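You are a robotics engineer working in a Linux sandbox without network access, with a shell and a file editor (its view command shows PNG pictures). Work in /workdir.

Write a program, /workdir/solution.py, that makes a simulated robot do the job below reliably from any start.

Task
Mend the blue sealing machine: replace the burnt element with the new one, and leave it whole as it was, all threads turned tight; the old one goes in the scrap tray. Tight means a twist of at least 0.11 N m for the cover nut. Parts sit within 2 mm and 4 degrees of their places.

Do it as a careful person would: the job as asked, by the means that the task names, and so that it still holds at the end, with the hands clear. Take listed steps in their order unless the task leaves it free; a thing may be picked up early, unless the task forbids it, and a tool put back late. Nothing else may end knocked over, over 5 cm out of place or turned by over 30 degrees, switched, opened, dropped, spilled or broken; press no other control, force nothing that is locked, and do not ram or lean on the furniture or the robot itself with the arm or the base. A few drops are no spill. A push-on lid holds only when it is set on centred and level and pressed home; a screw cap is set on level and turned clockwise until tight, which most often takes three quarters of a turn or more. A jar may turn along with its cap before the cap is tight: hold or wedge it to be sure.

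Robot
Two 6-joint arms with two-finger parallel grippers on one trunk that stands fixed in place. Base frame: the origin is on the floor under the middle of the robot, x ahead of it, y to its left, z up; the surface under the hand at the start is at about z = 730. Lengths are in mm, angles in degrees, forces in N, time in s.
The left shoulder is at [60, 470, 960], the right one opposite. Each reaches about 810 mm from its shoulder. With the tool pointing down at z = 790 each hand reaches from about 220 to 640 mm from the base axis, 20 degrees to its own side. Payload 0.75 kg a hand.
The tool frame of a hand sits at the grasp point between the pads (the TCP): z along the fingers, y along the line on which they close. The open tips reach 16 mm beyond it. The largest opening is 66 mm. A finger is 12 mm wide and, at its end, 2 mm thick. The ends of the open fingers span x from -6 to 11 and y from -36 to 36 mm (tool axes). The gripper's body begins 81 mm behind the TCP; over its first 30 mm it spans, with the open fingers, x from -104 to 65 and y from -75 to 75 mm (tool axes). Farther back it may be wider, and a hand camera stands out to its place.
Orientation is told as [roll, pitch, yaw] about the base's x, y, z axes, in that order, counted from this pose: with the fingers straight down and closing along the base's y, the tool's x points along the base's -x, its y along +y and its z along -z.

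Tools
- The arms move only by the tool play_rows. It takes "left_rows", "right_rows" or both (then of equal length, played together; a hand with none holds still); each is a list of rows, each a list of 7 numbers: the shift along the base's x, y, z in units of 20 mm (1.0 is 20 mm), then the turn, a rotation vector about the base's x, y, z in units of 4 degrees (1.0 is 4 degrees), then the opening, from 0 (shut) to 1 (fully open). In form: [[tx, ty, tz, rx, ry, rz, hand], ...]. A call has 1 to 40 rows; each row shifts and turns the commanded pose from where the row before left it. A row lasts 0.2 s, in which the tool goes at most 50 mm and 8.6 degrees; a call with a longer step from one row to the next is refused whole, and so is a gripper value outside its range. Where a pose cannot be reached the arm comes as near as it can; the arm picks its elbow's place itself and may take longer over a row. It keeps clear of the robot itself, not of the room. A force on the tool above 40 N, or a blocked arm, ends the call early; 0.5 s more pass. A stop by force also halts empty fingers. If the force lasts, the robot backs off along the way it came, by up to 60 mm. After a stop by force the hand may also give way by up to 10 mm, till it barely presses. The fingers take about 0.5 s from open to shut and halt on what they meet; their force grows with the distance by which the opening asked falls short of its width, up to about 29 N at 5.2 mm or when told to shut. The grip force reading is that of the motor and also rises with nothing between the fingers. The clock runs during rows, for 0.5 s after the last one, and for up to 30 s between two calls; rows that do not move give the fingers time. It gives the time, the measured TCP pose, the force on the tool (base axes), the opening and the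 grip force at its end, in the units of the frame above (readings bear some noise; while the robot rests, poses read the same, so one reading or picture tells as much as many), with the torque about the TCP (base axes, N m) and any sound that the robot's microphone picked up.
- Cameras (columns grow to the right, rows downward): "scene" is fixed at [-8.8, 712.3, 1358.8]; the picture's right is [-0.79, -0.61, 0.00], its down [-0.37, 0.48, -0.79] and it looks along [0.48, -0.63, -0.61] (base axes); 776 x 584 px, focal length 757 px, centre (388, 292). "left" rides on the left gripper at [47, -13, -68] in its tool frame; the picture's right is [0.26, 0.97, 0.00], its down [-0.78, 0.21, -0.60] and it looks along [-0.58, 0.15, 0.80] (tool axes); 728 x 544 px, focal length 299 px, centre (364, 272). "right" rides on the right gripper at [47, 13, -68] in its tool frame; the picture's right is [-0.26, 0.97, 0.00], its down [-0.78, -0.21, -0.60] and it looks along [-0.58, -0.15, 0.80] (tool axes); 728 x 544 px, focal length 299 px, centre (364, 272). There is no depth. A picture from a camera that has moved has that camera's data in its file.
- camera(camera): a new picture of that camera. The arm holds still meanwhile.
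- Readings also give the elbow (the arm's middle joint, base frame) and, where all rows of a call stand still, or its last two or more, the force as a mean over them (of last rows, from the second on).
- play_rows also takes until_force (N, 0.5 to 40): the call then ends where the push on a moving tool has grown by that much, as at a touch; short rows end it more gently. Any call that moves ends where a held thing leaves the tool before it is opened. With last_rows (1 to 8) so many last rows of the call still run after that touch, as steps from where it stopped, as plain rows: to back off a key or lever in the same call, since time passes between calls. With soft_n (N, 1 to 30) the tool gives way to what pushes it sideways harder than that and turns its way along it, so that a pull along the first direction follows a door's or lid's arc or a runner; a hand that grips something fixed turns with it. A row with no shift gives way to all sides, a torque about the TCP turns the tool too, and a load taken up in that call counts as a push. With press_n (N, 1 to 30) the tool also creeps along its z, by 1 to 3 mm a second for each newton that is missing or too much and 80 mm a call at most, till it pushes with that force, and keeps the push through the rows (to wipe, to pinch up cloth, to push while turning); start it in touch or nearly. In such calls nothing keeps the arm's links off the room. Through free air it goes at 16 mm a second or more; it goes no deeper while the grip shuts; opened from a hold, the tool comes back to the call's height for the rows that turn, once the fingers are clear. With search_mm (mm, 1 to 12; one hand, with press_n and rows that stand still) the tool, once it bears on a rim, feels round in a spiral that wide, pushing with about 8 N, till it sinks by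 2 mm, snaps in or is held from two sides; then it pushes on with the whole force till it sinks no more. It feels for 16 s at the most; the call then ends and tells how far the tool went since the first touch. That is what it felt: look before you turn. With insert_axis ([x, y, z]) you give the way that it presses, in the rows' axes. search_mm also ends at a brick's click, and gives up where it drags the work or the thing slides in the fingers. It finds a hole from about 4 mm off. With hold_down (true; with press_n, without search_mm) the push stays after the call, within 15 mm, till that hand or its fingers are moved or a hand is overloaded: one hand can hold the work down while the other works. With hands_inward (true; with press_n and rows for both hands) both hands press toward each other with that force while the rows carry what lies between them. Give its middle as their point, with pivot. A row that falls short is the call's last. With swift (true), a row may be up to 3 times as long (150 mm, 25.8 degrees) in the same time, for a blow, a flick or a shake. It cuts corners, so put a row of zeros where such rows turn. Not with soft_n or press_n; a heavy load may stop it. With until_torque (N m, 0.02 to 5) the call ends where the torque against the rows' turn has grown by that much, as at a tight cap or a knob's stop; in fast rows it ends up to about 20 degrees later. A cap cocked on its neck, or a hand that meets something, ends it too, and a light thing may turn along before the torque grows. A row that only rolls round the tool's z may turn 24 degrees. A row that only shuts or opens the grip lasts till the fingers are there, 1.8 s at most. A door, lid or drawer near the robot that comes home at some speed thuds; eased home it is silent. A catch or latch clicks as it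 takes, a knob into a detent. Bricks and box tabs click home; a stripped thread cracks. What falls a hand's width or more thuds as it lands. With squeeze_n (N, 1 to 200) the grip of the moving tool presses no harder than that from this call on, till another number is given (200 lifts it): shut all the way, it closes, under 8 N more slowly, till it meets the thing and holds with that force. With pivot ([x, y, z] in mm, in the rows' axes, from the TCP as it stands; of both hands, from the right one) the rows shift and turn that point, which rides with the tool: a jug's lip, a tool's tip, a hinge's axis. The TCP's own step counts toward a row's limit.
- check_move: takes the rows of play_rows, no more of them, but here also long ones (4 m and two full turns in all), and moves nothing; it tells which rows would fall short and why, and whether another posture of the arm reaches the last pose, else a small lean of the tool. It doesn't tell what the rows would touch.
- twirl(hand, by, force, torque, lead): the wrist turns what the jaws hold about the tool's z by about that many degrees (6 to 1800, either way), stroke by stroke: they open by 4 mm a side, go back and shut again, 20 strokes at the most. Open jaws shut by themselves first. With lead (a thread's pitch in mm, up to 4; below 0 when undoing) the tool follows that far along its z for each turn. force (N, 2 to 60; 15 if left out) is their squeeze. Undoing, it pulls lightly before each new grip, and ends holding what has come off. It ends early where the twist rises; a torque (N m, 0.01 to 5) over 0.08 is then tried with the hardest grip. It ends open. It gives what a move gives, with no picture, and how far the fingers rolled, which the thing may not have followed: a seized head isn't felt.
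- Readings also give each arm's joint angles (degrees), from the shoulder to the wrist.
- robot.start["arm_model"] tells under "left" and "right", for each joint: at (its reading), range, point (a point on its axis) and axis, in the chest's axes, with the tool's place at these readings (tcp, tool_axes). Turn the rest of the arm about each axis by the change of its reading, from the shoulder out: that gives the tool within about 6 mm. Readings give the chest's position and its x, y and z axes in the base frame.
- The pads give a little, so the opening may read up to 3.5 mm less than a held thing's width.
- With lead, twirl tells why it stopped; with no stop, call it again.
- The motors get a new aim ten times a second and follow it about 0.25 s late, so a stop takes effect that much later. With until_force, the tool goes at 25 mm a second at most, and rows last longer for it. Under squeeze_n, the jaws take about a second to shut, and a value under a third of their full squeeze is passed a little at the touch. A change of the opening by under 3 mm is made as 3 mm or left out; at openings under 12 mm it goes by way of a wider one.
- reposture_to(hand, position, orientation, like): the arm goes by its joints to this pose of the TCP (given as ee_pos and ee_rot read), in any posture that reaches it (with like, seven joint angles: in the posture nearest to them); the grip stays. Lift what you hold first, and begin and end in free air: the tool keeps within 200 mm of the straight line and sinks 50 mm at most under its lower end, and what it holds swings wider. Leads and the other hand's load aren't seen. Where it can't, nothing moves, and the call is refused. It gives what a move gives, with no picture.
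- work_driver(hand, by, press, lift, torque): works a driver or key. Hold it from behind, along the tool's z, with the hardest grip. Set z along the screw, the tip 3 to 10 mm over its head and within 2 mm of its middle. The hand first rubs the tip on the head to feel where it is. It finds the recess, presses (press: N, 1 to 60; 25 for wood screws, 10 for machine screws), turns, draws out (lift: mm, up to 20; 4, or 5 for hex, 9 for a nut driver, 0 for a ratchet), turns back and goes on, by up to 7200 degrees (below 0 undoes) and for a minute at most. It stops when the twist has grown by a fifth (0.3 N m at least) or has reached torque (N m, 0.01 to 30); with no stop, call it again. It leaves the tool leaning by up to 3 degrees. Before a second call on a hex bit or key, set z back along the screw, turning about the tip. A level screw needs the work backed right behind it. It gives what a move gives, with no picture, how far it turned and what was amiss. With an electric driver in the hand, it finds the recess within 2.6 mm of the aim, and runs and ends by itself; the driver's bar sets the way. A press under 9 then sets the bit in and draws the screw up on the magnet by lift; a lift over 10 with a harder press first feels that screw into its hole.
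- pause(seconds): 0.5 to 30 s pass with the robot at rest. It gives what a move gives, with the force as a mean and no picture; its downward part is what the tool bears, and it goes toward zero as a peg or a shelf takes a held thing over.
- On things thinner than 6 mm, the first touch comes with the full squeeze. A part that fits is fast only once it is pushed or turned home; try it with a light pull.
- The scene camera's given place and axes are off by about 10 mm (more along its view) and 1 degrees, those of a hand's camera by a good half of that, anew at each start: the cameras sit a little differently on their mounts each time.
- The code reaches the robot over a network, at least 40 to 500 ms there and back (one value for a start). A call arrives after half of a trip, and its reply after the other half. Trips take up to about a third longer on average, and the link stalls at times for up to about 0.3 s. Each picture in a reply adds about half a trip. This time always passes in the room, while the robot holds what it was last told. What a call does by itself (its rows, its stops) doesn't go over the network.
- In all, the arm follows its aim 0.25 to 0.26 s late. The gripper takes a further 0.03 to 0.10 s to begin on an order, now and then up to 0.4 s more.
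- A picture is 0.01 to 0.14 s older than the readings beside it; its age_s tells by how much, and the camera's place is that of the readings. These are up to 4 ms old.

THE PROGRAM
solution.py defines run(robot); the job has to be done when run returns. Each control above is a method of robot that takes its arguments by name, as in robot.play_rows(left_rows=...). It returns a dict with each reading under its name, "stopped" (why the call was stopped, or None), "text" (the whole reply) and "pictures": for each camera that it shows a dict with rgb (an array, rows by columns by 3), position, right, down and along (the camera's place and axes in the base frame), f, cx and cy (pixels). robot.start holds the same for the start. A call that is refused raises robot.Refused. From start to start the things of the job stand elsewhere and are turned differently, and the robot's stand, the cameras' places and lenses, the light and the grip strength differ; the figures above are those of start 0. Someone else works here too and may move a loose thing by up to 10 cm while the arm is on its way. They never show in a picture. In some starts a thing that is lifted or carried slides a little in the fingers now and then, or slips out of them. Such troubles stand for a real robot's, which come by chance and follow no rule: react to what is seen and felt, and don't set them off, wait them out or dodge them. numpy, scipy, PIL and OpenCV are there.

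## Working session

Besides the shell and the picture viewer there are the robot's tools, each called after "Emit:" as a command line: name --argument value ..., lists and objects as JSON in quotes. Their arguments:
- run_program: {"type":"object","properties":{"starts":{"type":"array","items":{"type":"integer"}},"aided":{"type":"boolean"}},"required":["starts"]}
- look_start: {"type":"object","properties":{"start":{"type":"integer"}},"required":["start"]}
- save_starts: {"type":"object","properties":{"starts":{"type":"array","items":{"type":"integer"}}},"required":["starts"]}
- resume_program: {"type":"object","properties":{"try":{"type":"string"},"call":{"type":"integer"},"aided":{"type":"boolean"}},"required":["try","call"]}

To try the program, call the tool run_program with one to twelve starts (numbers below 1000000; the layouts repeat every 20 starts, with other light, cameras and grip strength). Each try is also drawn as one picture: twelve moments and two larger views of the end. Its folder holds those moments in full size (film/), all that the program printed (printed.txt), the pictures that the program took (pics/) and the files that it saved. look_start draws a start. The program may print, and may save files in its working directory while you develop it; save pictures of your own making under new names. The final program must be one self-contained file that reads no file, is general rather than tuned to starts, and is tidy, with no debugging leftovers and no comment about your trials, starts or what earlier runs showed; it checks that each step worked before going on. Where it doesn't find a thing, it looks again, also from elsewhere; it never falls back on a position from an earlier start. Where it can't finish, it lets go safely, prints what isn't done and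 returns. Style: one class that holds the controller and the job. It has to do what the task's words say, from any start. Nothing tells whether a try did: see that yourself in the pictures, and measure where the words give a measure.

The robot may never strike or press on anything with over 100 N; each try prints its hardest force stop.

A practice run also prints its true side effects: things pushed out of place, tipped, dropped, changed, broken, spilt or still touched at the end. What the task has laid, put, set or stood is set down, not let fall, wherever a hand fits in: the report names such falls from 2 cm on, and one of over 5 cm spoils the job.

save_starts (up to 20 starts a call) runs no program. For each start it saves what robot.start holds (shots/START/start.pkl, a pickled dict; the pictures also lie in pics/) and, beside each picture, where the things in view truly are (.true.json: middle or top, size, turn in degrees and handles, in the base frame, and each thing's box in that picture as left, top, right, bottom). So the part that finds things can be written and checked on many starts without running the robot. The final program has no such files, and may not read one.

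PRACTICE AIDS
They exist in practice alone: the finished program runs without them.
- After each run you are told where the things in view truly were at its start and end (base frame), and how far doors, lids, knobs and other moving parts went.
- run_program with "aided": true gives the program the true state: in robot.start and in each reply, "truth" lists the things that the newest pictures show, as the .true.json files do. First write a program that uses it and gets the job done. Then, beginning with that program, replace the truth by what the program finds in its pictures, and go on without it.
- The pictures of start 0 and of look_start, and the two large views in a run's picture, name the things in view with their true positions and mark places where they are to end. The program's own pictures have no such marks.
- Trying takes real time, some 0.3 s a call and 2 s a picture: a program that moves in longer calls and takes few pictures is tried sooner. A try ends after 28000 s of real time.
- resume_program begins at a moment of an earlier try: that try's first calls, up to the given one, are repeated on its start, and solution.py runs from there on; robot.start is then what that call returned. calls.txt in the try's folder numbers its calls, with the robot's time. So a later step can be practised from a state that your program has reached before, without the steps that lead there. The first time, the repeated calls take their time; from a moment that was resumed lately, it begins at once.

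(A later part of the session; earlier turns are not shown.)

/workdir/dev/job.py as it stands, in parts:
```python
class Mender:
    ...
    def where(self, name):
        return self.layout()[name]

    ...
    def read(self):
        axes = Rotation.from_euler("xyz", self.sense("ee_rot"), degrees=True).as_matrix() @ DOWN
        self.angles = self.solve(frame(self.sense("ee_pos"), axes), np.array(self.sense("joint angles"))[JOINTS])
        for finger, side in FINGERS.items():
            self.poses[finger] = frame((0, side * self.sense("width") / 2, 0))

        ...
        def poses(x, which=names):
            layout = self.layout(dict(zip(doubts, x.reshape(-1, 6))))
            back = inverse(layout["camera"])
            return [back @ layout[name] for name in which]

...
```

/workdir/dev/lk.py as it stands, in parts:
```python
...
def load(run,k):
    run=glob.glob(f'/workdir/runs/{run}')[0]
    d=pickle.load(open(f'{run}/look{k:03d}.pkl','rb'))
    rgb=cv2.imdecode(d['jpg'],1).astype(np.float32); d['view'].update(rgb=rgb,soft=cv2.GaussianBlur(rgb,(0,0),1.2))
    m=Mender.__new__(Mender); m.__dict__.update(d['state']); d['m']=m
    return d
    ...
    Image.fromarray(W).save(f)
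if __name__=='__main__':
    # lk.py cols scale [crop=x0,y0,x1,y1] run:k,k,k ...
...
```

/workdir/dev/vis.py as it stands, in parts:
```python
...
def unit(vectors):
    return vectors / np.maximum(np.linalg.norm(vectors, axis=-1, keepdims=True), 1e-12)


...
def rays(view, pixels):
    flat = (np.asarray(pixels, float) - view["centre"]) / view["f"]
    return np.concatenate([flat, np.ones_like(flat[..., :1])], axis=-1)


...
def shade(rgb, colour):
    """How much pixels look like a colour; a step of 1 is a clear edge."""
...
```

View /tmp/a.png

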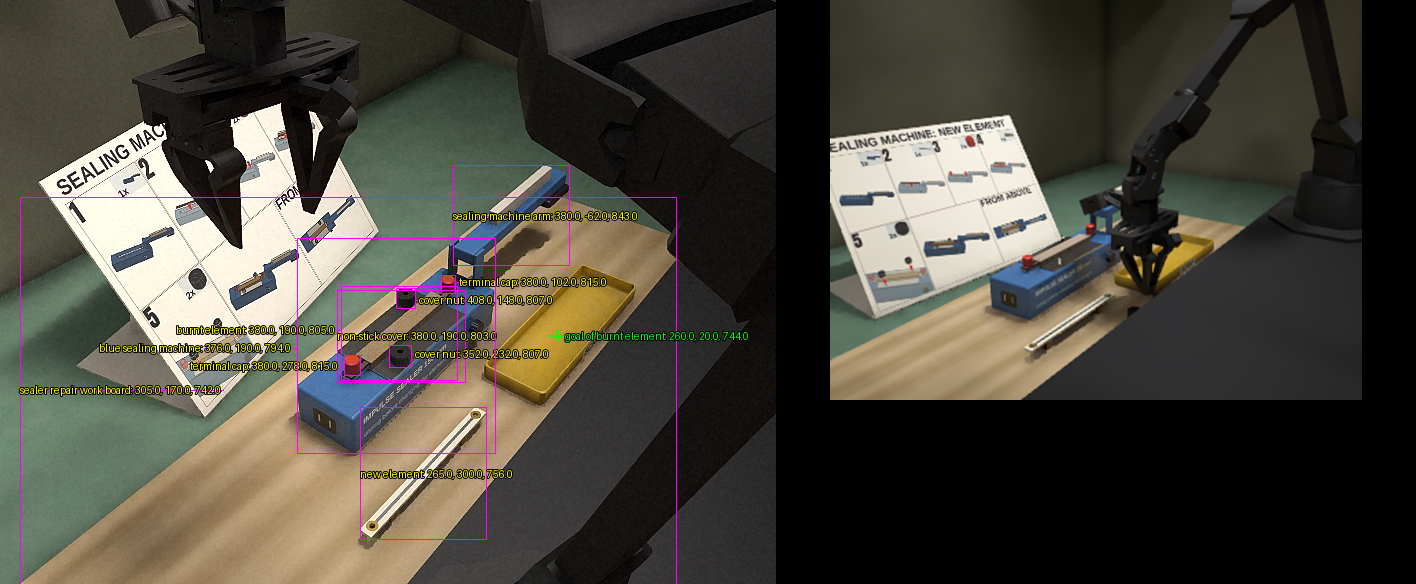

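```bash
cd /workdir; cat > /tmp/t14.py <<'EOF'
exec(open('/workdir/dev/lk.py').read().split("if __name__")[0])
def edge(d):
    # first bright (wood) pixel from the top in each column
    v=d['view']; w=shade(v['soft'],'brown'); pts=[]
    for c in range(10,720,10):
        col=w[:,c]>0.6
        if col[:3].any() or not col.any(): continue
        pts.append((c,np.argmax(col)))
    pts=np.array(pts,float)
    best=None
    for i in range(len(pts)):
        for j in range(i+5,len(pts)):
            n=unit((pts[j]-pts[i])[::-1]*[1,-1]); k=(np.abs((pts-pts[i])@n)<2.5)
            if best is None or k.sum()>best.sum(): best=k
    return pts[best]
for run,ks in (('042_start87',(90,91,92)),('042_start61',(122,123,124)),('042_start64',(94,95,127,128)),('042_start65',(91,92,133,134)),('042_start90',(96,97,108,109))):
    A=[];B=[]
    for k in ks:
        d=load(run,k); m=d['m']; cam=m.poses['board']@m.where('camera')
        p=edge(d); r=rays(d['view'],p)@cam[:3,:3].T
        s=np.median(r[:,0]/-r[:,2]); A.append([1,s]); B.append(cam[0,3]+s*cam[2,3])
        print(run,k,'cam',cam[:3,3].round(),'tool',(m.poses['board']@m.where('tool'))[:3,3].round(),len(p),'slope',round(s,3),round(np.std(r[:,0]/-r[:,2]),3),'x at board',round(cam[0,3]+s*(cam[2,3]-740)))
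    print('  edge x,z',np.linalg.lstsq(np.array(A),np.array(B),rcond=None)[0], 'board',m.poses['board'][:3,3])
EOF
python3 /tmp/t14.py
```

```text
042_start87 90 cam [ 164. -123.  962.] tool [ 211. -132.  893.] 49 slope 0.003 0.016 x at board 165
042_start87 91 cam [ 153. -124.  858.] tool [ 200. -133.  789.] 71 slope 0.426 0.03 x at board 204
042_start87 92 cam [ 162. -124.  957.] tool [ 209. -133.  888.] 53 slope 0.018 0.018 x at board 166
  edge x,z [164.49 831.88] board [ 416.29 -143.88  741.56]
042_start61 122 cam [174. 212. 947.] tool [217. 225. 890.] 50 slope 0.039 0.007 x at board 182
042_start61 123 cam [162. 213. 850.] tool [205. 226. 792.] 44 slope 1.149 0.009 x at board 288
042_start61 124 cam [172. 214. 944.] tool [215. 227. 886.] 53 slope 0.051 0.007 x at board 183
  edge x,z [178.03 836.09] board [380.58 236.96 739.92]
042_start64 94 cam [177. 210. 964.] tool [225. 228. 891.] 55 slope 0.038 0.004 x at board 185
042_start64 95 cam [163. 214. 853.] tool [213. 233. 782.] 38 slope 1.031 0.009 x at board 280
042_start64 127 cam [181. 165. 962.] tool [230. 184. 890.] 50 slope 0.011 0.003 x at board 183
042_start64 128 cam [171. 165. 860.] tool [219. 184. 788.] 61 slope 0.456 0.008 x at board 226
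  edge x,z [182.16 834.96] board [385.25 143.4  739.38]Traceback (most recent call last):
  File "/tmp/t14.py", line 20, in <module>
    p=edge(d); r=rays(d['view'],p)@cam[:3,:3].T
                 ~~~~^^^^^^^^^^^^^
  File "<string>", line 118, in rays
ValueError: operands could not be broadcast together with shapes (1,0) (2,) 
```

```bash
cd /workdir; grep -c "would meet" runs/041_*/log.txt | tr '\n' ' '; echo; grep -vE "^      \." runs/042_start88/log.txt | sed -n '/checkpoint locate/,/checkpoint survey/p' | cut -c1-200 | head -70
```

```text
runs/041_start51/log.txt:0 runs/041_start52/log.txt:3 runs/041_start53/log.txt:0 runs/041_start54/log.txt:4 runs/041_start55/log.txt:0 runs/041_start56/log.txt:0 runs/041_start57/log.txt:0 runs/041_start59/log.txt:0 runs/041_start67/log.txt:0 runs/041_start68/log.txt:0 runs/041_start70/log.txt:0 runs/041_start78/log.txt:0 
== checkpoint locate_tray 23 61.9
spot 12 [25] new element in board of 2 0.03 [86.85 -9.87  1.  ] yaw 2.0 tilt 0.0
spot 13 [25] new element in board of 2 0.29 [ 6.37 -3.17 83.38] yaw 0.3 tilt 0.0
spot 14 [25] new element in board of 4 0.36 [28.65 21.57 58.71] yaw 8.2 tilt 6.3
spot 15 [27] new element in board of 2 0.37 [-115.41  111.67    1.41] yaw 0.1 tilt 0.0
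spot 16 [27] new element in board of 2 0.51 [-114.78  110.01   15.49] yaw -0.0 tilt 0.0
spot 17 [27] new element in board of 4 0.51 [-114.81  110.15   14.97] yaw 0.0 tilt 0.5
spot 18 [29] new element in board of 2 0.27 [-112.03  116.68   -0.17] yaw 0.2 tilt 0.0
spot 19 [29] new element in board of 2 0.37 [-114.95  109.83   15.4 ] yaw -0.0 tilt 0.0
spot 20 [29] new element in board of 4 0.38 [-114.92  110.39   15.28] yaw -0.2 tilt 0.8
spot 21 [31] new element in board of 2 0.09 [   8.73 -231.49  118.55] yaw 61.6 tilt 0.0
spot 22 [31] new element in board of 2 0.11 [   3.58 -240.82  132.97] yaw 63.3 tilt 0.0
spot 23 [31] new element in board of 4 0.14 [ -21.06 -241.99  109.72] yaw 47.0 tilt 12.6
spot 24 [33] new element in board of 2 0.32 [27.14 13.41 61.38] yaw 0.7 tilt 0.0
spot 25 [33] new element in board of 2 0.14 [-32.4  -19.46  72.03] yaw -10.3 tilt 0.0
spot 26 [33] new element in board of 4 0.31 [-44.22 -18.06  44.21] yaw -2.3 tilt 6.9
spot 27 [35] new element in board of 2 0.25 [ 10.63 -35.23  69.7 ] yaw 24.7 tilt 0.0
spot 28 [35] new element in board of 2 0.74 [-35.09 -35.59  14.39] yaw 0.1 tilt 0.0
spot 29 [35] new element in board of 4 0.40 [-52.79 -15.09  62.95] yaw -5.1 tilt 14.2
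spot 30 [37] new element in board of 2 0.23 [-34.48 -17.28  59.3 ] yaw 0.6 tilt 0.0
spot 31 [37] new element in board of 2 0.34 [-32.33 -34.53  65.93] yaw 0.0 tilt 0.0
spot 32 [37] new element in board of 4 0.23 [-38.71 -31.78  86.24] yaw 1.8 tilt 9.9
spot 33 [39] new element in board of 2 0.25 [-111.46   98.05    0.16] yaw 0.1 tilt 0.0
spot 34 [39] new element in board of 2 0.48 [-28.16  39.49  14.87] yaw -5.5 tilt 0.0
spot 35 [39] new element in board of 4 0.36 [-113.36  109.12    8.96] yaw -0.9 tilt 5.1
spot 36 [41] new element in board of 2 0.32 [-35.16  33.01  71.92] yaw -0.0 tilt 0.0
spot 37 [41] new element in board of 2 0.25 [-37.59  28.07  89.96] yaw 0.0 tilt 0.0
spot 38 [41] new element in board of 4 0.40 [ 5.6  -0.6  94.49] yaw -2.5 tilt 4.7
spot 39 [43] new element in board of 2 0.37 [31.28 28.94 57.83] yaw -0.4 tilt 0.0
spot 40 [43] new element in board of 2 0.40 [30.2  33.48 64.68] yaw -0.4 tilt 0.0
spot 41 [43] new element in board of 4 0.35 [30.63 35.82 62.17] yaw -1.0 tilt 4.0
spot 42 [45] new element in board of 2 0.21 [ 203.76 -125.01   -0.46] yaw -3.6 tilt 0.0
spot 43 [45] new element in board of 2 0.15 [ 212.29 -123.73   13.44] yaw -15.1 tilt 0.0
spot 44 [45] new element in board of 4 0.38 [   5.64 -377.66    8.73] yaw -1.9 tilt 16.8
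== MISHAP survey ('new element',) RuntimeError('the new element was not found') locate <- survey <- wrapped
   truth new(315,-50,756;-90;0) cover(430,-160,803;-90;0) cap(430,-72,815;-90;0) cap(430,-248,815;-90;0) nut(402,-118,807;-90;0) nut(458,-202,807;-90;0) old(430,-160,805;-90;0) sealer(425,-160,794;-90
== checkpoint mishap1 45 148.2
spot 45 [49] new element in board of 2 0.35 [28.56 12.79 58.57] yaw 1.4 tilt 0.0
spot 46 [49] new element in board of 2 0.30 [ 7.35 -2.27 82.15] yaw 0.2 tilt 0.0
spot 47 [49] new element in board of 4 0.47 [22.13 31.06 64.45] yaw 4.0 tilt 2.4
spot 48 [51] new element in board of 2 0.28 [30.78 16.8  58.76] yaw -0.1 tilt 0.0
spot 49 [51] new element in board of 2 0.33 [27.9  35.92 69.69] yaw -0.1 tilt 0.0
spot 50 [51] new element in board of 4 0.32 [-18.35 -16.09  68.34] yaw -0.1 tilt 4.2
spot 51 [53] new element in board of 2 0.35 [-115.54  111.93    0.72] yaw -0.2 tilt 0.0
spot 52 [53] new element in board of 2 0.49 [-114.74  110.1    15.66] yaw -0.0 tilt 0.0
spot 53 [53] new element in board of 4 0.49 [-114.76  110.2    15.27] yaw 0.0 tilt 0.4
spot 54 [55] new element in board of 2 0.27 [-112.54  114.94    2.67] yaw 0.0 tilt 0.0
spot 55 [55] new element in board of 2 0.38 [-114.69  109.76   15.34] yaw 0.0 tilt 0.0
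spot 56 [55] new element in board of 4 0.38 [-114.68  110.44   15.27] yaw -0.1 tilt 1.1
spot 57 [57] new element in board of 2 0.12 [   2.53 -242.69  136.77] yaw 63.7 tilt 0.0
spot 58 [57] new element in board of 2 0.11 [   3.95 -240.48  133.41] yaw 63.2 tilt 0.0
spot 59 [57] new element in board of 4 0.13 [  -7.89 -231.57  141.68] yaw 62.5 tilt 2.9
spot 60 [59] new element in board of 2 0.32 [27.76 11.62 60.74] yaw 0.7 tilt 0.0
spot 61 [59] new element in board of 2 0.13 [-34.61  19.88  72.7 ] yaw -12.1 tilt 0.0
spot 62 [59] new element in board of 4 0.55 [  8.89 -26.6   86.42] yaw 5.3 tilt 8.0
spot 63 [61] new element in board of 2 0.25 [30.43  5.67 59.75] yaw -0.1 tilt 0.0
spot 64 [61] new element in board of 2 0.31 [ 26.36 -24.53  73.68] yaw -0.0 tilt 0.0
spot 65 [61] new element in board of 4 0.28 [ 15.5  -27.63  86.27] yaw -2.7 tilt 14.7
spot 66 [63] new element in board of 2 0.38 [-54.37 -34.93  69.13] yaw 0.1 tilt 0.0
spot 67 [63] new element in board of 2 0.72 [-34.77 -34.89  14.66] yaw 0.1 tilt 0.0
spot 68 [63] new element in board of 4 0.15 [-42.07 -13.41  67.72] yaw -13.9 tilt 4.2
spot 69 [65] new element in board of 2 0.21 [-34.09  15.29  57.21] yaw 0.7 tilt 0.0
spot 70 [65] new element in board of 2 0.33 [-33.57  19.95  73.12] yaw -0.0 tilt 0.0
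spot 71 [65] new element in board of 4 0.25 [-35.66 -43.71  83.59] yaw -0.5 tilt 2.5
spot 72 [67] new element in board of 2 0.30 [-111.32  109.37   -0.1 ] yaw 0.1 tilt 0.0
spot 73 [67] new element in board of 2 0.37 [-114.82  109.87   15.88] yaw 0.1 tilt 0.0
spot 74 [67] new element in board of 4 0.37 [-113.97  109.54   12.1 ] yaw -0.5 tilt 2.6
spot 75 [69] new element in board of 2 0.05 [-16.14  28.83  57.78] yaw -3.6 tilt 0.0
spot 76 [69] new element in board of 2 0.14 [-23.24  23.07  72.9 ] yaw -10.0 tilt 0.0
spot 77 [69] new element in board of 4 0.34 [30.59 35.45 62.92] yaw -0.9 tilt 3.1
```

```bash
cd /workdir; python3 dev/lk.py 3 0.9 042_start88:13,16,19,28,67,73; grep -vE "^      \.|^spot" runs/042_start88/log.txt | sed -n '/checkpoint scrap/,$p' | cut -c1-200 | head -50
```

```text
== checkpoint scrap_oldelement 496 1129.9
look 219 [498] board:0.61/529[-0.36 -0.15  0.22] sealer:0.95/236[ 0.1  -0.15 -0.02] new element:0.34/293[-6.69 -7.17  0.35 -0.79 -3.8 ]
look 226 [502] board:0.56/600[-0.35  0.14  0.19] sealer:0.93/265[0.14 0.03 0.06] new element:0.25/334[-6.88 -1.63  0.04 -0.16 -3.47]
look 233 [506] board:0.59/639[-0.18 -0.18  0.33] sealer:0.96/290[-0.02  0.02  0.01] new element:0.26/349[-8.29 -1.37  0.23 -0.02 -3.14]
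look 240 [511] board:0.54/206[ 0.04 -0.07  0.14] sealer:0.97/104[ 0.21  0.49 -0.07] new element:0.11/102[ 5.08  4.11  1.37 -1.44  2.35]
look 247 [515] board:0.58/599[-0.1   0.07  0.29] sealer:0.94/267[-0.23  0.15  0.02] new element:0.27/332[-7.63 -3.48 -0.18 -0.02 -3.41]
look 254 [519] board:0.68/444[-0.73  0.06 -0.04] sealer:0.99/210[ 0.36 -0.11 -0.02] new element:0.36/233[-6.7  -5.19  0.2   0.04 -3.52]
look 264 [525] board:0.59/593[-0.29  0.08  0.23] sealer:0.95/272[-0.03  0.15  0.05] new element:0.29/321[-7.54  0.94 -0.5   1.11 -3.05]
look 268 [525] board:0.95/460[-0.28  0.13  0.06] sealer:0.97/452[0.07 0.18 0.07] new element:0.00/8[0. 0. 0. 0. 0.]
look 272 [529] board:0.91/340[0.04 0.09 0.18] sealer:0.91/340[-0.14 -0.43  0.09] new element:0.00/0[0. 0. 0. 0. 0.]
look 285 [537] board:0.00/0[0. 0. 0.] sealer:0.00/0[0. 0. 0.] new element:0.00/0[ 1.  0. -1.  0.  0.]
== MISHAP fit ('new element',) RuntimeError('the new element was not found') locate <- approach <- pick <- fetch <- fit <- wrapped
   truth new(315,-50,756;-90;0) cover(323,-543,746;-90;0) cap(220,-130,748;0;0) cap(267,-74,748;-179;0) nut(264,-119,748;141;0) nut(263,-166,748;-36;0) old(310,-330,746;-90;0) tray(311,-330,751;-90;0)
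== checkpoint mishap4 537 1284.6
look 289 [541] board:0.99/482[-0.19  0.11  0.02] sealer:1.00/479[ 0.15 -0.01  0.05] new element:0.00/3[0. 0. 0. 0. 0.]
look 296 [545] board:0.96/473[-0.21  0.09  0.08] sealer:0.96/471[-0.04 -0.2   0.04] new element:0.00/2[ 0.  0.  0.  0. -0.]
look 309 [554] board:0.96/471[-0.19  0.18  0.12] sealer:0.97/469[-0.11  0.11  0.03] new element:0.00/2[0. 0. 0. 0. 0.]
look 316 [558] board:0.91/191[-0.35 -0.12 -0.19] sealer:0.91/191[ 1.03 -1.    0.16] new element:0.00/0[0. 0. 0. 0. 0.]
look 326 [564] board:0.92/188[-0.44 -0.15 -0.18] sealer:0.92/188[ 0.97 -0.91  0.11] new element:0.00/0[0. 0. 0. 0. 0.]
look 333 [568] board:0.86/316[-0.33  0.04  0.17] sealer:0.86/316[ 0.02 -0.23  0.09] new element:0.00/0[0. 0. 0. 0. 0.]
== MISHAP fit ('new element',) RuntimeError('the new element was not found') locate <- approach <- pick <- fetch <- fit <- wrapped
   truth new(315,-50,756;-90;0) cover(323,-543,746;-90;0) cap(220,-130,748;0;0) cap(267,-74,748;-179;0) nut(264,-119,748;141;0) nut(263,-166,748;-36;0) old(310,-330,746;-90;0) sealer(425,-161,794;-90;
== checkpoint mishap5 574 1428.7
look 346 [578] board:0.99/483[-0.27  0.13  0.02] sealer:0.99/480[ 0.06 -0.06  0.05] new element:0.00/3[0. 0. 0. 0. 0.]
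look 353 [582] board:0.96/464[-0.4   0.15  0.1 ] sealer:0.97/462[-0.05 -0.03  0.05] new element:0.00/3[-0. -0. -0. -0. -0.]
look 360 [586] board:0.95/451[-0.25 -0.16 -0.04] sealer:0.95/451[ 0.23 -0.12 -0.02] new element:0.00/0[0. 0. 0. 0. 0.]
look 364 [586] board:0.95/451[-0.25 -0.16 -0.04] sealer:0.95/451[ 0.23 -0.12 -0.02] new element:0.00/0[0. 0. 0. 0.]
look 371 [592] board:0.97/471[-0.37  0.12  0.07] sealer:0.97/471[ 0.27 -0.01  0.11] new element:0.00/0[0. 0. 0. 0.]
look 378 [596] board:0.97/458[-0.07  0.22  0.09] sealer:0.97/458[0.15 0.03 0.06] new element:0.00/0[0. 0. 0. 0.]
look 388 [602] board:0.82/213[-0.15 -0.15 -0.24] sealer:0.92/189[ 1.12 -0.87  0.11] new element:0.00/24[0. 0. 0. 0.]
look 395 [606] board:0.90/340[-0.15  0.07  0.2 ] sealer:0.90/340[-0.06 -0.23  0.13] new element:0.00/0[0. 0. 0. 0.]
== MISHAP fit ('new element',) RuntimeError('the new element was not found') locate <- approach <- pick <- fetch <- fit <- wrapped
   truth new(315,-50,756;-90;0) cover(323,-543,746;-90;0) cap(220,-130,748;0;0) cap(267,-74,748;-179;0) nut(264,-119,748;141;0) nut(263,-166,748;-36;0) old(310,-330,746;-90;0) sealer(425,-161,794;-90;
== checkpoint mishap6 612 1576.0
look 408 [616] board:0.68/483[ 0.   -0.31  0.38] sealer:0.87/376[-0.28  0.04  0.02] new element:0.01/107[-0.03 -1.45 -0.1  -0.  ]
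look 412 [616] board:0.86/387[ 0.   -0.31  0.38] sealer:0.87/376[-0.28  0.04  0.02] new element:0.66/11[-1.19 -1.89 -0.13  0.18]
   [617] stopped in row 30 (right hand): the force on the tool passed its limit at 48 N (the readings are from after the stop); the commanded pose is now the measured one
== MISHAP fit ('new element',) RuntimeError('a move was stopped in row 30 (right hand): the force on the tool passed its limit at 48 N (the readings are from after the stop); the commanded pose is now
   truth new(315,-50,756;-90;0) cover(323,-543,746;-90;0) cap(220,-130,748;0;0) cap(267,-74,748;-179;0) nut(264,-119,748;141;0) nut(263,-166,748;-36;0) old(310,-330,746;-90;0) sealer(425,-161,794;-90;
== checkpoint mishap7 617 1595.6
look 413 [621] board:0.84/413[ 0.01 -0.2   0.11] sealer:0.87/400[-0.07  0.08 -0.02] new element:0.00/13[0. 0. 0. 0.]
look 423 [627] board:0.77/227[-0.21 -0.12 -0.21] sealer:0.92/190[ 1.01 -0.89  0.06] new element:0.00/37[ 0.22 -0.    0.02 -0.07]
look 433 [633] board:0.97/481[-0.44  0.12  0.13] sealer:0.97/481[ 0.04 -0.31  0.08] new element:0.00/0[0. 0. 0. 0.]
look 440 [637] board:0.97/465[-0.13  0.11  0.06] sealer:0.97/465[0.1  0.06 0.07] new element:0.00/0[0. 0. 0. 0.]
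look 450 [643] board:0.87/365[-0.11 -0.01  0.11] sealer:0.87/365[ 0.03 -0.14  0.01] new element:0.00/0[0. 0. 0. 0.]
look 454 [643] board:0.78/552[-0.12 -0.    0.11] sealer:0.87/365[ 0.03 -0.14  0.01] new element:0.60/187[ 0.09  0.31 -0.38 -0.  ]
look 455 [645] board:0.54/603[-0.27 -0.01 -0.07] sealer:0.88/354[ 0.24 -0.22  0.05] new element:0.35/250[-6.28  0.48 -0.27  0.06]
== MISHAP fit ('new element',) RuntimeError('the new element is not where it was') approach <- pick <- fetch <- fit <- wrapped
   truth new(315,-50,756;-90;0) cover(323,-543,746;-90;0) cap(220,-130,748;0;0) cap(267,-74,748;-179;0) nut(264,-119,748;141;0) nut(263,-166,748;-36;0) old(310,-330,746;-90;0) sealer(425,-161,794;-90;
== checkpoint mishap8 645 1710.5
```

View /tmp/a.png

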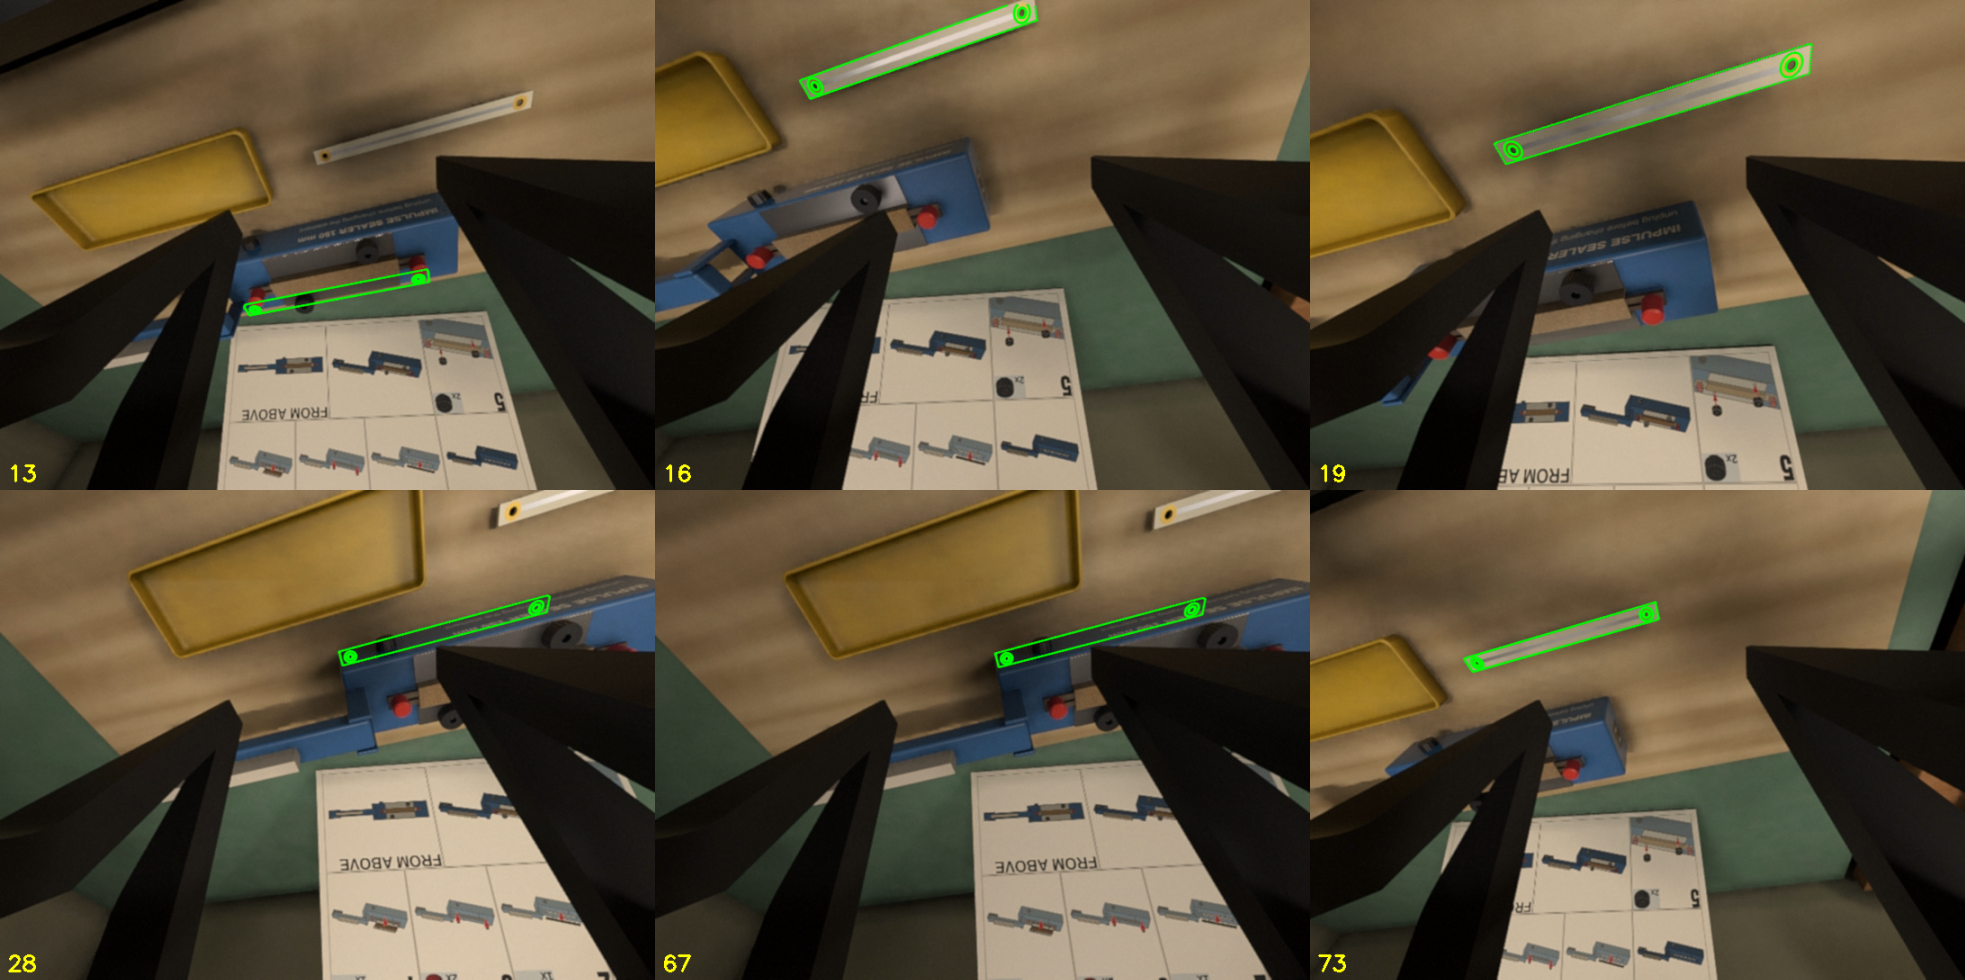

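```bash
cd /workdir; grep -vE "^      \." runs/042_start99/log.txt | sed -n '/checkpoint locate/,/checkpoint survey/p' | cut -c1-200 | head -20;  grep -vE "^      \." runs/042_start99/log.txt | sed -n '/checkpoint scrap/,/checkpoint mishap3/p' | cut -c1-170 | head -90
```

```text
== checkpoint locate_tray 23 59.7
spot 12 [25] new element in board of 2 0.15 [-18.65 -46.25  57.97] yaw 35.2 tilt 0.0
spot 13 [25] new element in board of 2 0.14 [-28.96 -21.    71.51] yaw 33.2 tilt 0.0
spot 14 [25] new element in board of 4 0.14 [-20.42  41.62  67.93] yaw -41.0 tilt 3.3
spot 15 [27] new element in board of 2 0.48 [-115.19  105.48    5.36] yaw 0.0 tilt 0.0
spot 16 [27] new element in board of 2 0.63 [-114.85  110.35   14.41] yaw -0.1 tilt 0.0
spot 17 [27] new element in board of 4 0.62 [-114.8   109.7    16.54] yaw -0.1 tilt 2.3
spot 18 [29] new element in board of 2 0.29 [-108.52  114.85    2.15] yaw 2.5 tilt 0.0
spot 19 [29] new element in board of 2 0.37 [-114.55  110.13   14.11] yaw 0.0 tilt 0.0
spot 20 [29] new element in board of 4 0.30 [-114.86  114.1    -1.76] yaw -1.2 tilt 4.6
spot 21 [31] new element in board of 2 0.00 False
spot 22 [31] new element in board of 2 0.03 [  20.06 -182.6    13.96] yaw 18.1 tilt 0.0
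spot 23 [31] new element in board of 4 0.37 [-51.   -75.7   61.68] yaw -3.4 tilt 5.2
spot 24 [33] new element in board of 2 0.55 [-114.43  113.97    5.85] yaw -0.1 tilt 0.0
spot 25 [33] new element in board of 2 0.66 [-114.77  110.26   13.81] yaw -0.0 tilt 0.0
spot 26 [33] new element in board of 4 0.48 [-114.41  124.52    7.14] yaw -0.8 tilt 13.7
spot 27 [35] new element in board of 2 0.26 [-115.63  115.05    1.55] yaw -2.2 tilt 0.0
spot 28 [35] new element in board of 2 0.34 [-114.65  110.28   13.86] yaw -0.0 tilt 0.0
spot 29 [35] new element in board of 4 0.57 [-47.36  96.22  32.83] yaw 12.2 tilt 21.4
look 30 [35] board:0.73/222[-0.48 -0.15 -0.15] sealer:0.81/144[ 0.56 -0.13 -0.13] cover:0.65/38[-0.08 -0.4  -0.02] new element:0.58/78[ 0.26 -0.    0.25  0.06 -0.25]
== checkpoint scrap_oldelement 374 698.5
look 98 [376] board:0.62/437[-0.48 -0.21 -0.08] sealer:0.93/289[ 0.42 -0.67 -0.12] new element:0.00/148[ 0.33 -0.    0.04  0.02 -0.06]
spot 99 [376] new element in board of 2 0.31 [-9.14 41.13 63.63] yaw 3.9 tilt 0.0
spot 100 [376] new element in board of 2 0.30 [-13.12  51.36  71.66] yaw 3.9 tilt 0.0
spot 101 [376] new element in board of 4 0.29 [-19.63  47.34  88.28] yaw 5.6 tilt 4.1
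spot 102 [378] new element in board of 2 0.42 [-5.59 -1.03 60.84] yaw 3.9 tilt 0.0
spot 103 [378] new element in board of 2 0.36 [-10.02  -0.17  76.22] yaw 3.9 tilt 0.0
spot 104 [378] new element in board of 4 0.34 [-13.82  -1.34  67.28] yaw 2.6 tilt 4.0
look 105 [380] board:0.94/456[-0.43  0.02  0.01] sealer:0.94/456[-0.15  0.28 -0.07] new element:0.00/0[0. 0. 0. 0. 0.]
spot 106 [380] new element in board of 2 0.37 [-11.33  -1.27  59.14] yaw 3.8 tilt 0.0
spot 107 [380] new element in board of 2 0.37 [-7.23 -6.29 72.03] yaw 3.8 tilt 0.0
spot 108 [380] new element in board of 4 0.34 [-5.18  6.07 53.28] yaw 1.3 tilt 15.8
spot 109 [382] new element in board of 2 0.31 [-11.22  11.65  56.51] yaw 3.9 tilt 0.0
spot 110 [382] new element in board of 2 0.19 [-244.84  163.95   14.05] yaw -10.0 tilt 0.0
spot 111 [382] new element in board of 4 0.33 [-250.    156.24   19.16] yaw -5.6 tilt 6.7
spot 112 [385] new element in board of 2 0.31 [-6.44 12.79 63.  ] yaw 3.8 tilt 0.0
spot 113 [385] new element in board of 2 0.32 [-36.24 -24.83  69.78] yaw 3.8 tilt 0.0
spot 114 [385] new element in board of 4 0.32 [-7.89  0.97 44.83] yaw 5.9 tilt 10.8
spot 115 [387] new element in board of 2 0.46 [-5.53 -1.12 61.4 ] yaw 3.9 tilt 0.0
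spot 116 [387] new element in board of 2 0.43 [-13.24  -3.39  70.83] yaw 4.0 tilt 0.0
spot 117 [387] new element in board of 4 0.28 [-11.84  -2.97  64.71] yaw 5.4 tilt 5.0
look 118 [389] board:0.95/477[-0.47 -0.05 -0.06] sealer:0.95/477[ 0.31  0.14 -0.09] new element:0.00/0[0. 0. 0. 0. 0.]
spot 119 [389] new element in board of 2 0.42 [-5.17 -1.03 59.15] yaw 3.8 tilt 0.0
spot 120 [389] new element in board of 2 0.37 [-6.84 -6.42 70.95] yaw 3.8 tilt 0.0
spot 121 [389] new element in board of 4 0.27 [-9.73  5.65 51.28] yaw 2.5 tilt 6.1
spot 122 [391] new element in board of 2 0.49 [-4.4  -2.64 58.12] yaw 4.0 tilt 0.0
spot 123 [391] new element in board of 2 0.43 [-8.49  0.66 67.43] yaw 4.0 tilt 0.0
spot 124 [391] new element in board of 4 0.48 [-4.47 -3.   58.33] yaw 3.6 tilt 0.9
look 125 [393] board:0.94/472[-0.5  -0.03 -0.07] sealer:0.94/472[ 0.13  0.21 -0.01] new element:0.00/0[0. 0. 0. 0. 0.]
spot 126 [393] new element in board of 2 0.37 [-11.15  -1.41  59.1 ] yaw 3.9 tilt 0.0
spot 127 [393] new element in board of 2 0.36 [-7.89  5.77 72.35] yaw 3.9 tilt 0.0
spot 128 [393] new element in board of 4 0.31 [-10.3   -0.17  54.61] yaw 4.2 tilt 1.2
spot 129 [395] new element in board of 2 0.30 [-115.88 -382.1    -0.11] yaw 3.7 tilt 0.0
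spot 130 [395] new element in board of 2 0.29 [ -80.44 -375.01   14.76] yaw 4.2 tilt 0.0
spot 131 [395] new element in board of 4 0.28 [-117.59 -383.28   20.87] yaw 4.9 tilt 13.7
spot 132 [397] new element in board of 2 0.37 [-10.61  12.07  56.31] yaw 3.9 tilt 0.0
spot 133 [397] new element in board of 2 0.19 [-15.87   9.54  69.88] yaw 0.4 tilt 0.0
spot 134 [397] new element in board of 4 0.41 [-19.     1.28  72.04] yaw -3.4 tilt 12.4
look 135 [399] board:0.92/373[0.02 0.11 0.11] sealer:0.95/360[-0.2  -0.36  0.08] new element:0.07/13[-0.31  0.   -0.03 -0.01  0.07]
spot 136 [399] new element in board of 2 0.42 [-5.25 -1.14 59.15] yaw 3.9 tilt 0.0
spot 137 [399] new element in board of 2 0.37 [-7.38 -5.72 70.43] yaw 3.9 tilt 0.0
spot 138 [399] new element in board of 4 0.37 [-7.27 10.45 64.75] yaw 1.1 tilt 12.6
spot 139 [401] new element in board of 2 0.28 [-49.51 -57.69  45.75] yaw 4.0 tilt 0.0
spot 140 [401] new element in board of 2 0.53 [-45.25   8.55  14.08] yaw 3.9 tilt 0.0
spot 141 [401] new element in board of 4 0.38 [-41.71 -42.86  14.09] yaw 8.5 tilt 12.0
look 142 [403] board:0.74/358[ 0.16 -0.04  0.05] sealer:0.90/293[ 0.24 -0.14 -0.01] new element:0.00/65[0. 0. 0. 0. 0.]
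spot 143 [403] new element in board of 2 0.59 [-4.13 -1.01 59.29] yaw 3.9 tilt 0.0
spot 144 [403] new element in board of 2 0.49 [-9.68 -7.56 72.22] yaw 3.9 tilt 0.0
spot 145 [403] new element in board of 4 0.48 [-14.39  -0.62  81.26] yaw -1.9 tilt 12.4
look 146 [403] board:0.78/450[ 0.16 -0.04  0.05] sealer:0.88/300[ 0.24 -0.14 -0.01] new element:0.59/150[-0.07 -0.01 -0.15 -0.02]
look 147 [405] board:0.47/580[-0.6  -0.04 -0.06] sealer:0.87/337[-0.05 -0.43 -0.02] new element:0.30/243[-1.32  1.13  1.03 -0.07]
== MISHAP fit ('new element',) RuntimeError('the new element is not where it was') approach <- pick <- fetch <- fit <- wrapped
   truth new(286,-49,747;-72;90) cover(333,-544,746;-86;0) cap(207,-134,748;-85;0) cap(250,-87,748;3;0) nut(253,-133,748;156;0) nut(300,-131,748;112;0) old(309,-329,746;-
== checkpoint mishap1 405 823.0
look 148 [409] board:0.77/717[-0.5  -0.01 -0.04] sealer:0.95/472[ 0.05  0.3  -0.01] new element:0.42/244[-1.15  0.22  0.43 -0.  ]
spot 149 [409] new element in board of 2 0.37 [-11.21  -1.29  59.15] yaw 3.9 tilt 0.0
spot 150 [409] new element in board of 2 0.36 [-7.12 -6.35 71.65] yaw 3.9 tilt 0.0
spot 151 [409] new element in board of 4 0.00 False
spot 152 [411] new element in board of 2 0.42 [-5.7  -0.79 59.  ] yaw 3.9 tilt 0.0
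spot 153 [411] new element in board of 2 0.33 [-14.44   5.81  74.  ] yaw 3.9 tilt 0.0
spot 154 [411] new element in board of 4 0.39 [-5.31  0.38 55.57] yaw 3.4 tilt 3.9
look 155 [413] board:0.66/699[-0.23  0.02  0.03] sealer:0.93/454[-0.04  0.05  0.02] new element:0.17/246[-4.2   0.16  0.11  2.17]
spot 156 [413] new element in board of 2 0.37 [-11.17  -1.34  59.16] yaw 3.9 tilt 0.0
spot 157 [413] new element in board of 2 0.36 [-6.99 -6.6  72.2 ] yaw 3.9 tilt 0.0
spot 158 [413] new element in board of 4 0.36 [-6.33  7.8  61.14] yaw 2.3 tilt 10.8
spot 159 [415] new element in board of 2 0.41 [-11.02  -3.13  61.38] yaw 3.8 tilt 0.0
spot 160 [415] new element in board of 2 0.40 [-10.33 -11.66  75.6 ] yaw 3.8 tilt 0.0
spot 161 [415] new element in board of 4 0.24 [-11.62  10.3   52.08] yaw 3.5 tilt 8.1
look 162 [417] board:0.75/623[0.14 0.15 0.18] sealer:0.95/385[-0.44 -0.07 -0.02] new element:0.43/238[-1.43  0.24 -0.08 -0.05]
spot 163 [417] new element in board of 2 0.43 [-5.46 -0.93 59.23] yaw 3.8 tilt 0.0
spot 164 [417] new element in board of 2 0.36 [-8.51  5.76 72.93] yaw 3.8 tilt 0.0
spot 165 [417] new element in board of 4 0.36 [-10.01 -16.88  88.68] yaw 4.9 tilt 5.7
spot 166 [419] new element in board of 2 0.38 [   8.06 -222.36  134.74] yaw 4.6 tilt 0.0
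spot 167 [419] new element in board of 2 0.27 [-9.01 -4.1  76.67] yaw 3.8 tilt 0.0
spot 168 [419] new element in board of 4 0.58 [  10.25 -227.17  143.65] yaw 2.7 tilt 7.5
look 169 [421] board:0.74/271[-0.45 -0.03 -0.1 ] sealer:0.85/181[-0.42  0.84 -0.13] new element:0.50/90[-7.29  0.43 -0.08 -0.07]
look 170 [424] board:0.47/547[-0.52 -0.06 -0.03] sealer:0.87/343[ 0.08 -0.53 -0.06] new element:0.31/204[ 5.8  -2.62 -0.01 -0.07]
== MISHAP fit ('new element',) RuntimeError('the new element is not where it was') approach <- pick <- fetch <- fit <- wrapped
   truth new(286,-49,747;-72;90) cover(333,-544,746;-86;0) cap(207,-134,748;-85;0) cap(250,-87,748;3;0) nut(253,-133,748;156;0) nut(300,-131,748;112;0) old(309,-329,746;-
== checkpoint mishap2 424 891.0
look 171 [428] board:0.75/625[0.03 0.11 0.16] sealer:0.95/386[-0.09 -0.19  0.01] new element:0.43/239[ 6.22 -0.3   0.02  0.04]
spot 172 [428] new element in board of 2 0.42 [-5.1  -1.01 59.12] yaw 3.8 tilt 0.0
spot 173 [428] new element in board of 2 0.37 [-7.18 -6.48 71.54] yaw 3.8 tilt 0.0
spot 174 [428] new element in board of 4 0.34 [-10.99   1.24  58.41] yaw 3.1 tilt 3.4
spot 175 [430] new element in board of 2 0.43 [-5.7  -0.73 58.87] yaw 3.8 tilt 0.0
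spot 176 [430] new element in board of 2 0.37 [-7.84 -6.36 73.9 ] yaw 3.8 tilt 0.0
spot 177 [430] new element in board of 4 0.38 [-11.9   -7.1   63.11] yaw 6.3 tilt 11.7
look 178 [432] board:0.77/709[ 0.04 -0.    0.04] sealer:0.95/465[ 0.12  0.04 -0.02] new element:0.42/243[ 6.24 -0.31  0.23  0.03]
spot 179 [432] new element in board of 2 0.42 [-5.22 -0.99 59.37] yaw 3.9 tilt 0.0
spot 180 [432] new element in board of 2 0.36 [-7.76  6.14 72.13] yaw 3.9 tilt 0.0
```

```bash
cd /workdir; grep -E "truth|checkpoint" runs/042_start99/log.txt | sed -n 1,20p | cut -c1-190; python3 dev/lk.py 3 0.9 042_start99:13,19,28,30,98,105
```

```text
   truth new(315,-50,756;-90;0) cover(430,-160,803;-90;0) cap(430,-72,815;-90;0) cap(430,-248,815;-90;0) nut(402,-118,807;-90;0) nut(458,-202,807;-90;0) old(430,-160,805;-90;0) sealer(425,-1
== checkpoint calibrate_arm 19 50.5
   truth new(315,-50,756;-90;0) cover(430,-160,803;-90;0) cap(430,-72,815;-90;0) cap(430,-248,815;-90;0) nut(402,-118,807;-90;0) nut(458,-202,807;-90;0) old(430,-160,805;-90;0) tray(310,-330
== checkpoint locate_tray 23 59.7
   truth new(315,-50,756;-90;0) cover(430,-160,803;-90;0) cap(430,-72,815;-90;0) cap(430,-248,815;-90;0) nut(402,-118,807;-90;0) nut(458,-202,807;-90;0) old(430,-160,805;-90;0) sealer(425,-1
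== checkpoint survey_newelement 35 107.7
   truth new(315,-50,756;-90;0) cover(422,-161,803;-86;0) cap(416,-73,815;-86;0) cap(428,-249,815;-86;0) nut(253,-133,748;156;0) nut(452,-201,807;-86;0) old(422,-161,805;-86;0) sealer(417,-1
== checkpoint park_nut1 156 306.0
   truth new(286,-49,747;-72;90) cover(422,-161,803;-86;0) cap(416,-74,815;-86;0) cap(427,-249,815;-86;0) nut(253,-133,748;156;0) nut(300,-131,748;112;0) old(422,-161,805;-86;0) sealer(417,-
== checkpoint park_nut2 267 500.4
   truth new(286,-49,747;-72;90) cover(333,-544,746;-86;0) cap(416,-74,815;-86;0) cap(427,-249,815;-86;0) nut(253,-133,748;156;0) nut(300,-131,748;112;0) old(422,-161,805;-86;0) tray(310,-33
== checkpoint park_cover 292 551.5
   truth new(286,-49,747;-72;90) cover(333,-544,746;-86;0) cap(207,-134,748;-85;0) cap(427,-249,815;-86;0) nut(253,-133,748;156;0) nut(300,-131,748;112;0) old(421,-161,805;-86;0) sealer(417,
== checkpoint park_cap1 320 597.2
   truth new(286,-49,747;-72;90) cover(333,-544,746;-86;0) cap(207,-134,748;-85;0) cap(250,-87,748;3;0) nut(253,-133,748;156;0) nut(300,-131,748;112;0) old(422,-161,805;-86;0) sealer(417,-16
== checkpoint park_cap2 344 637.2
   truth new(286,-49,747;-72;90) cover(333,-544,746;-86;0) cap(207,-134,748;-85;0) cap(250,-87,748;3;0) nut(253,-133,748;156;0) nut(300,-131,748;112;0) old(309,-329,746;-91;0) tray(310,-330,
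== checkpoint scrap_oldelement 374 698.5
   truth new(286,-49,747;-72;90) cover(333,-544,746;-86;0) cap(207,-134,748;-85;0) cap(250,-87,748;3;0) nut(253,-133,748;156;0) nut(300,-131,748;112;0) old(309,-329,746;-91;0) sealer(417,-16
== checkpoint mishap1 405 823.0
```

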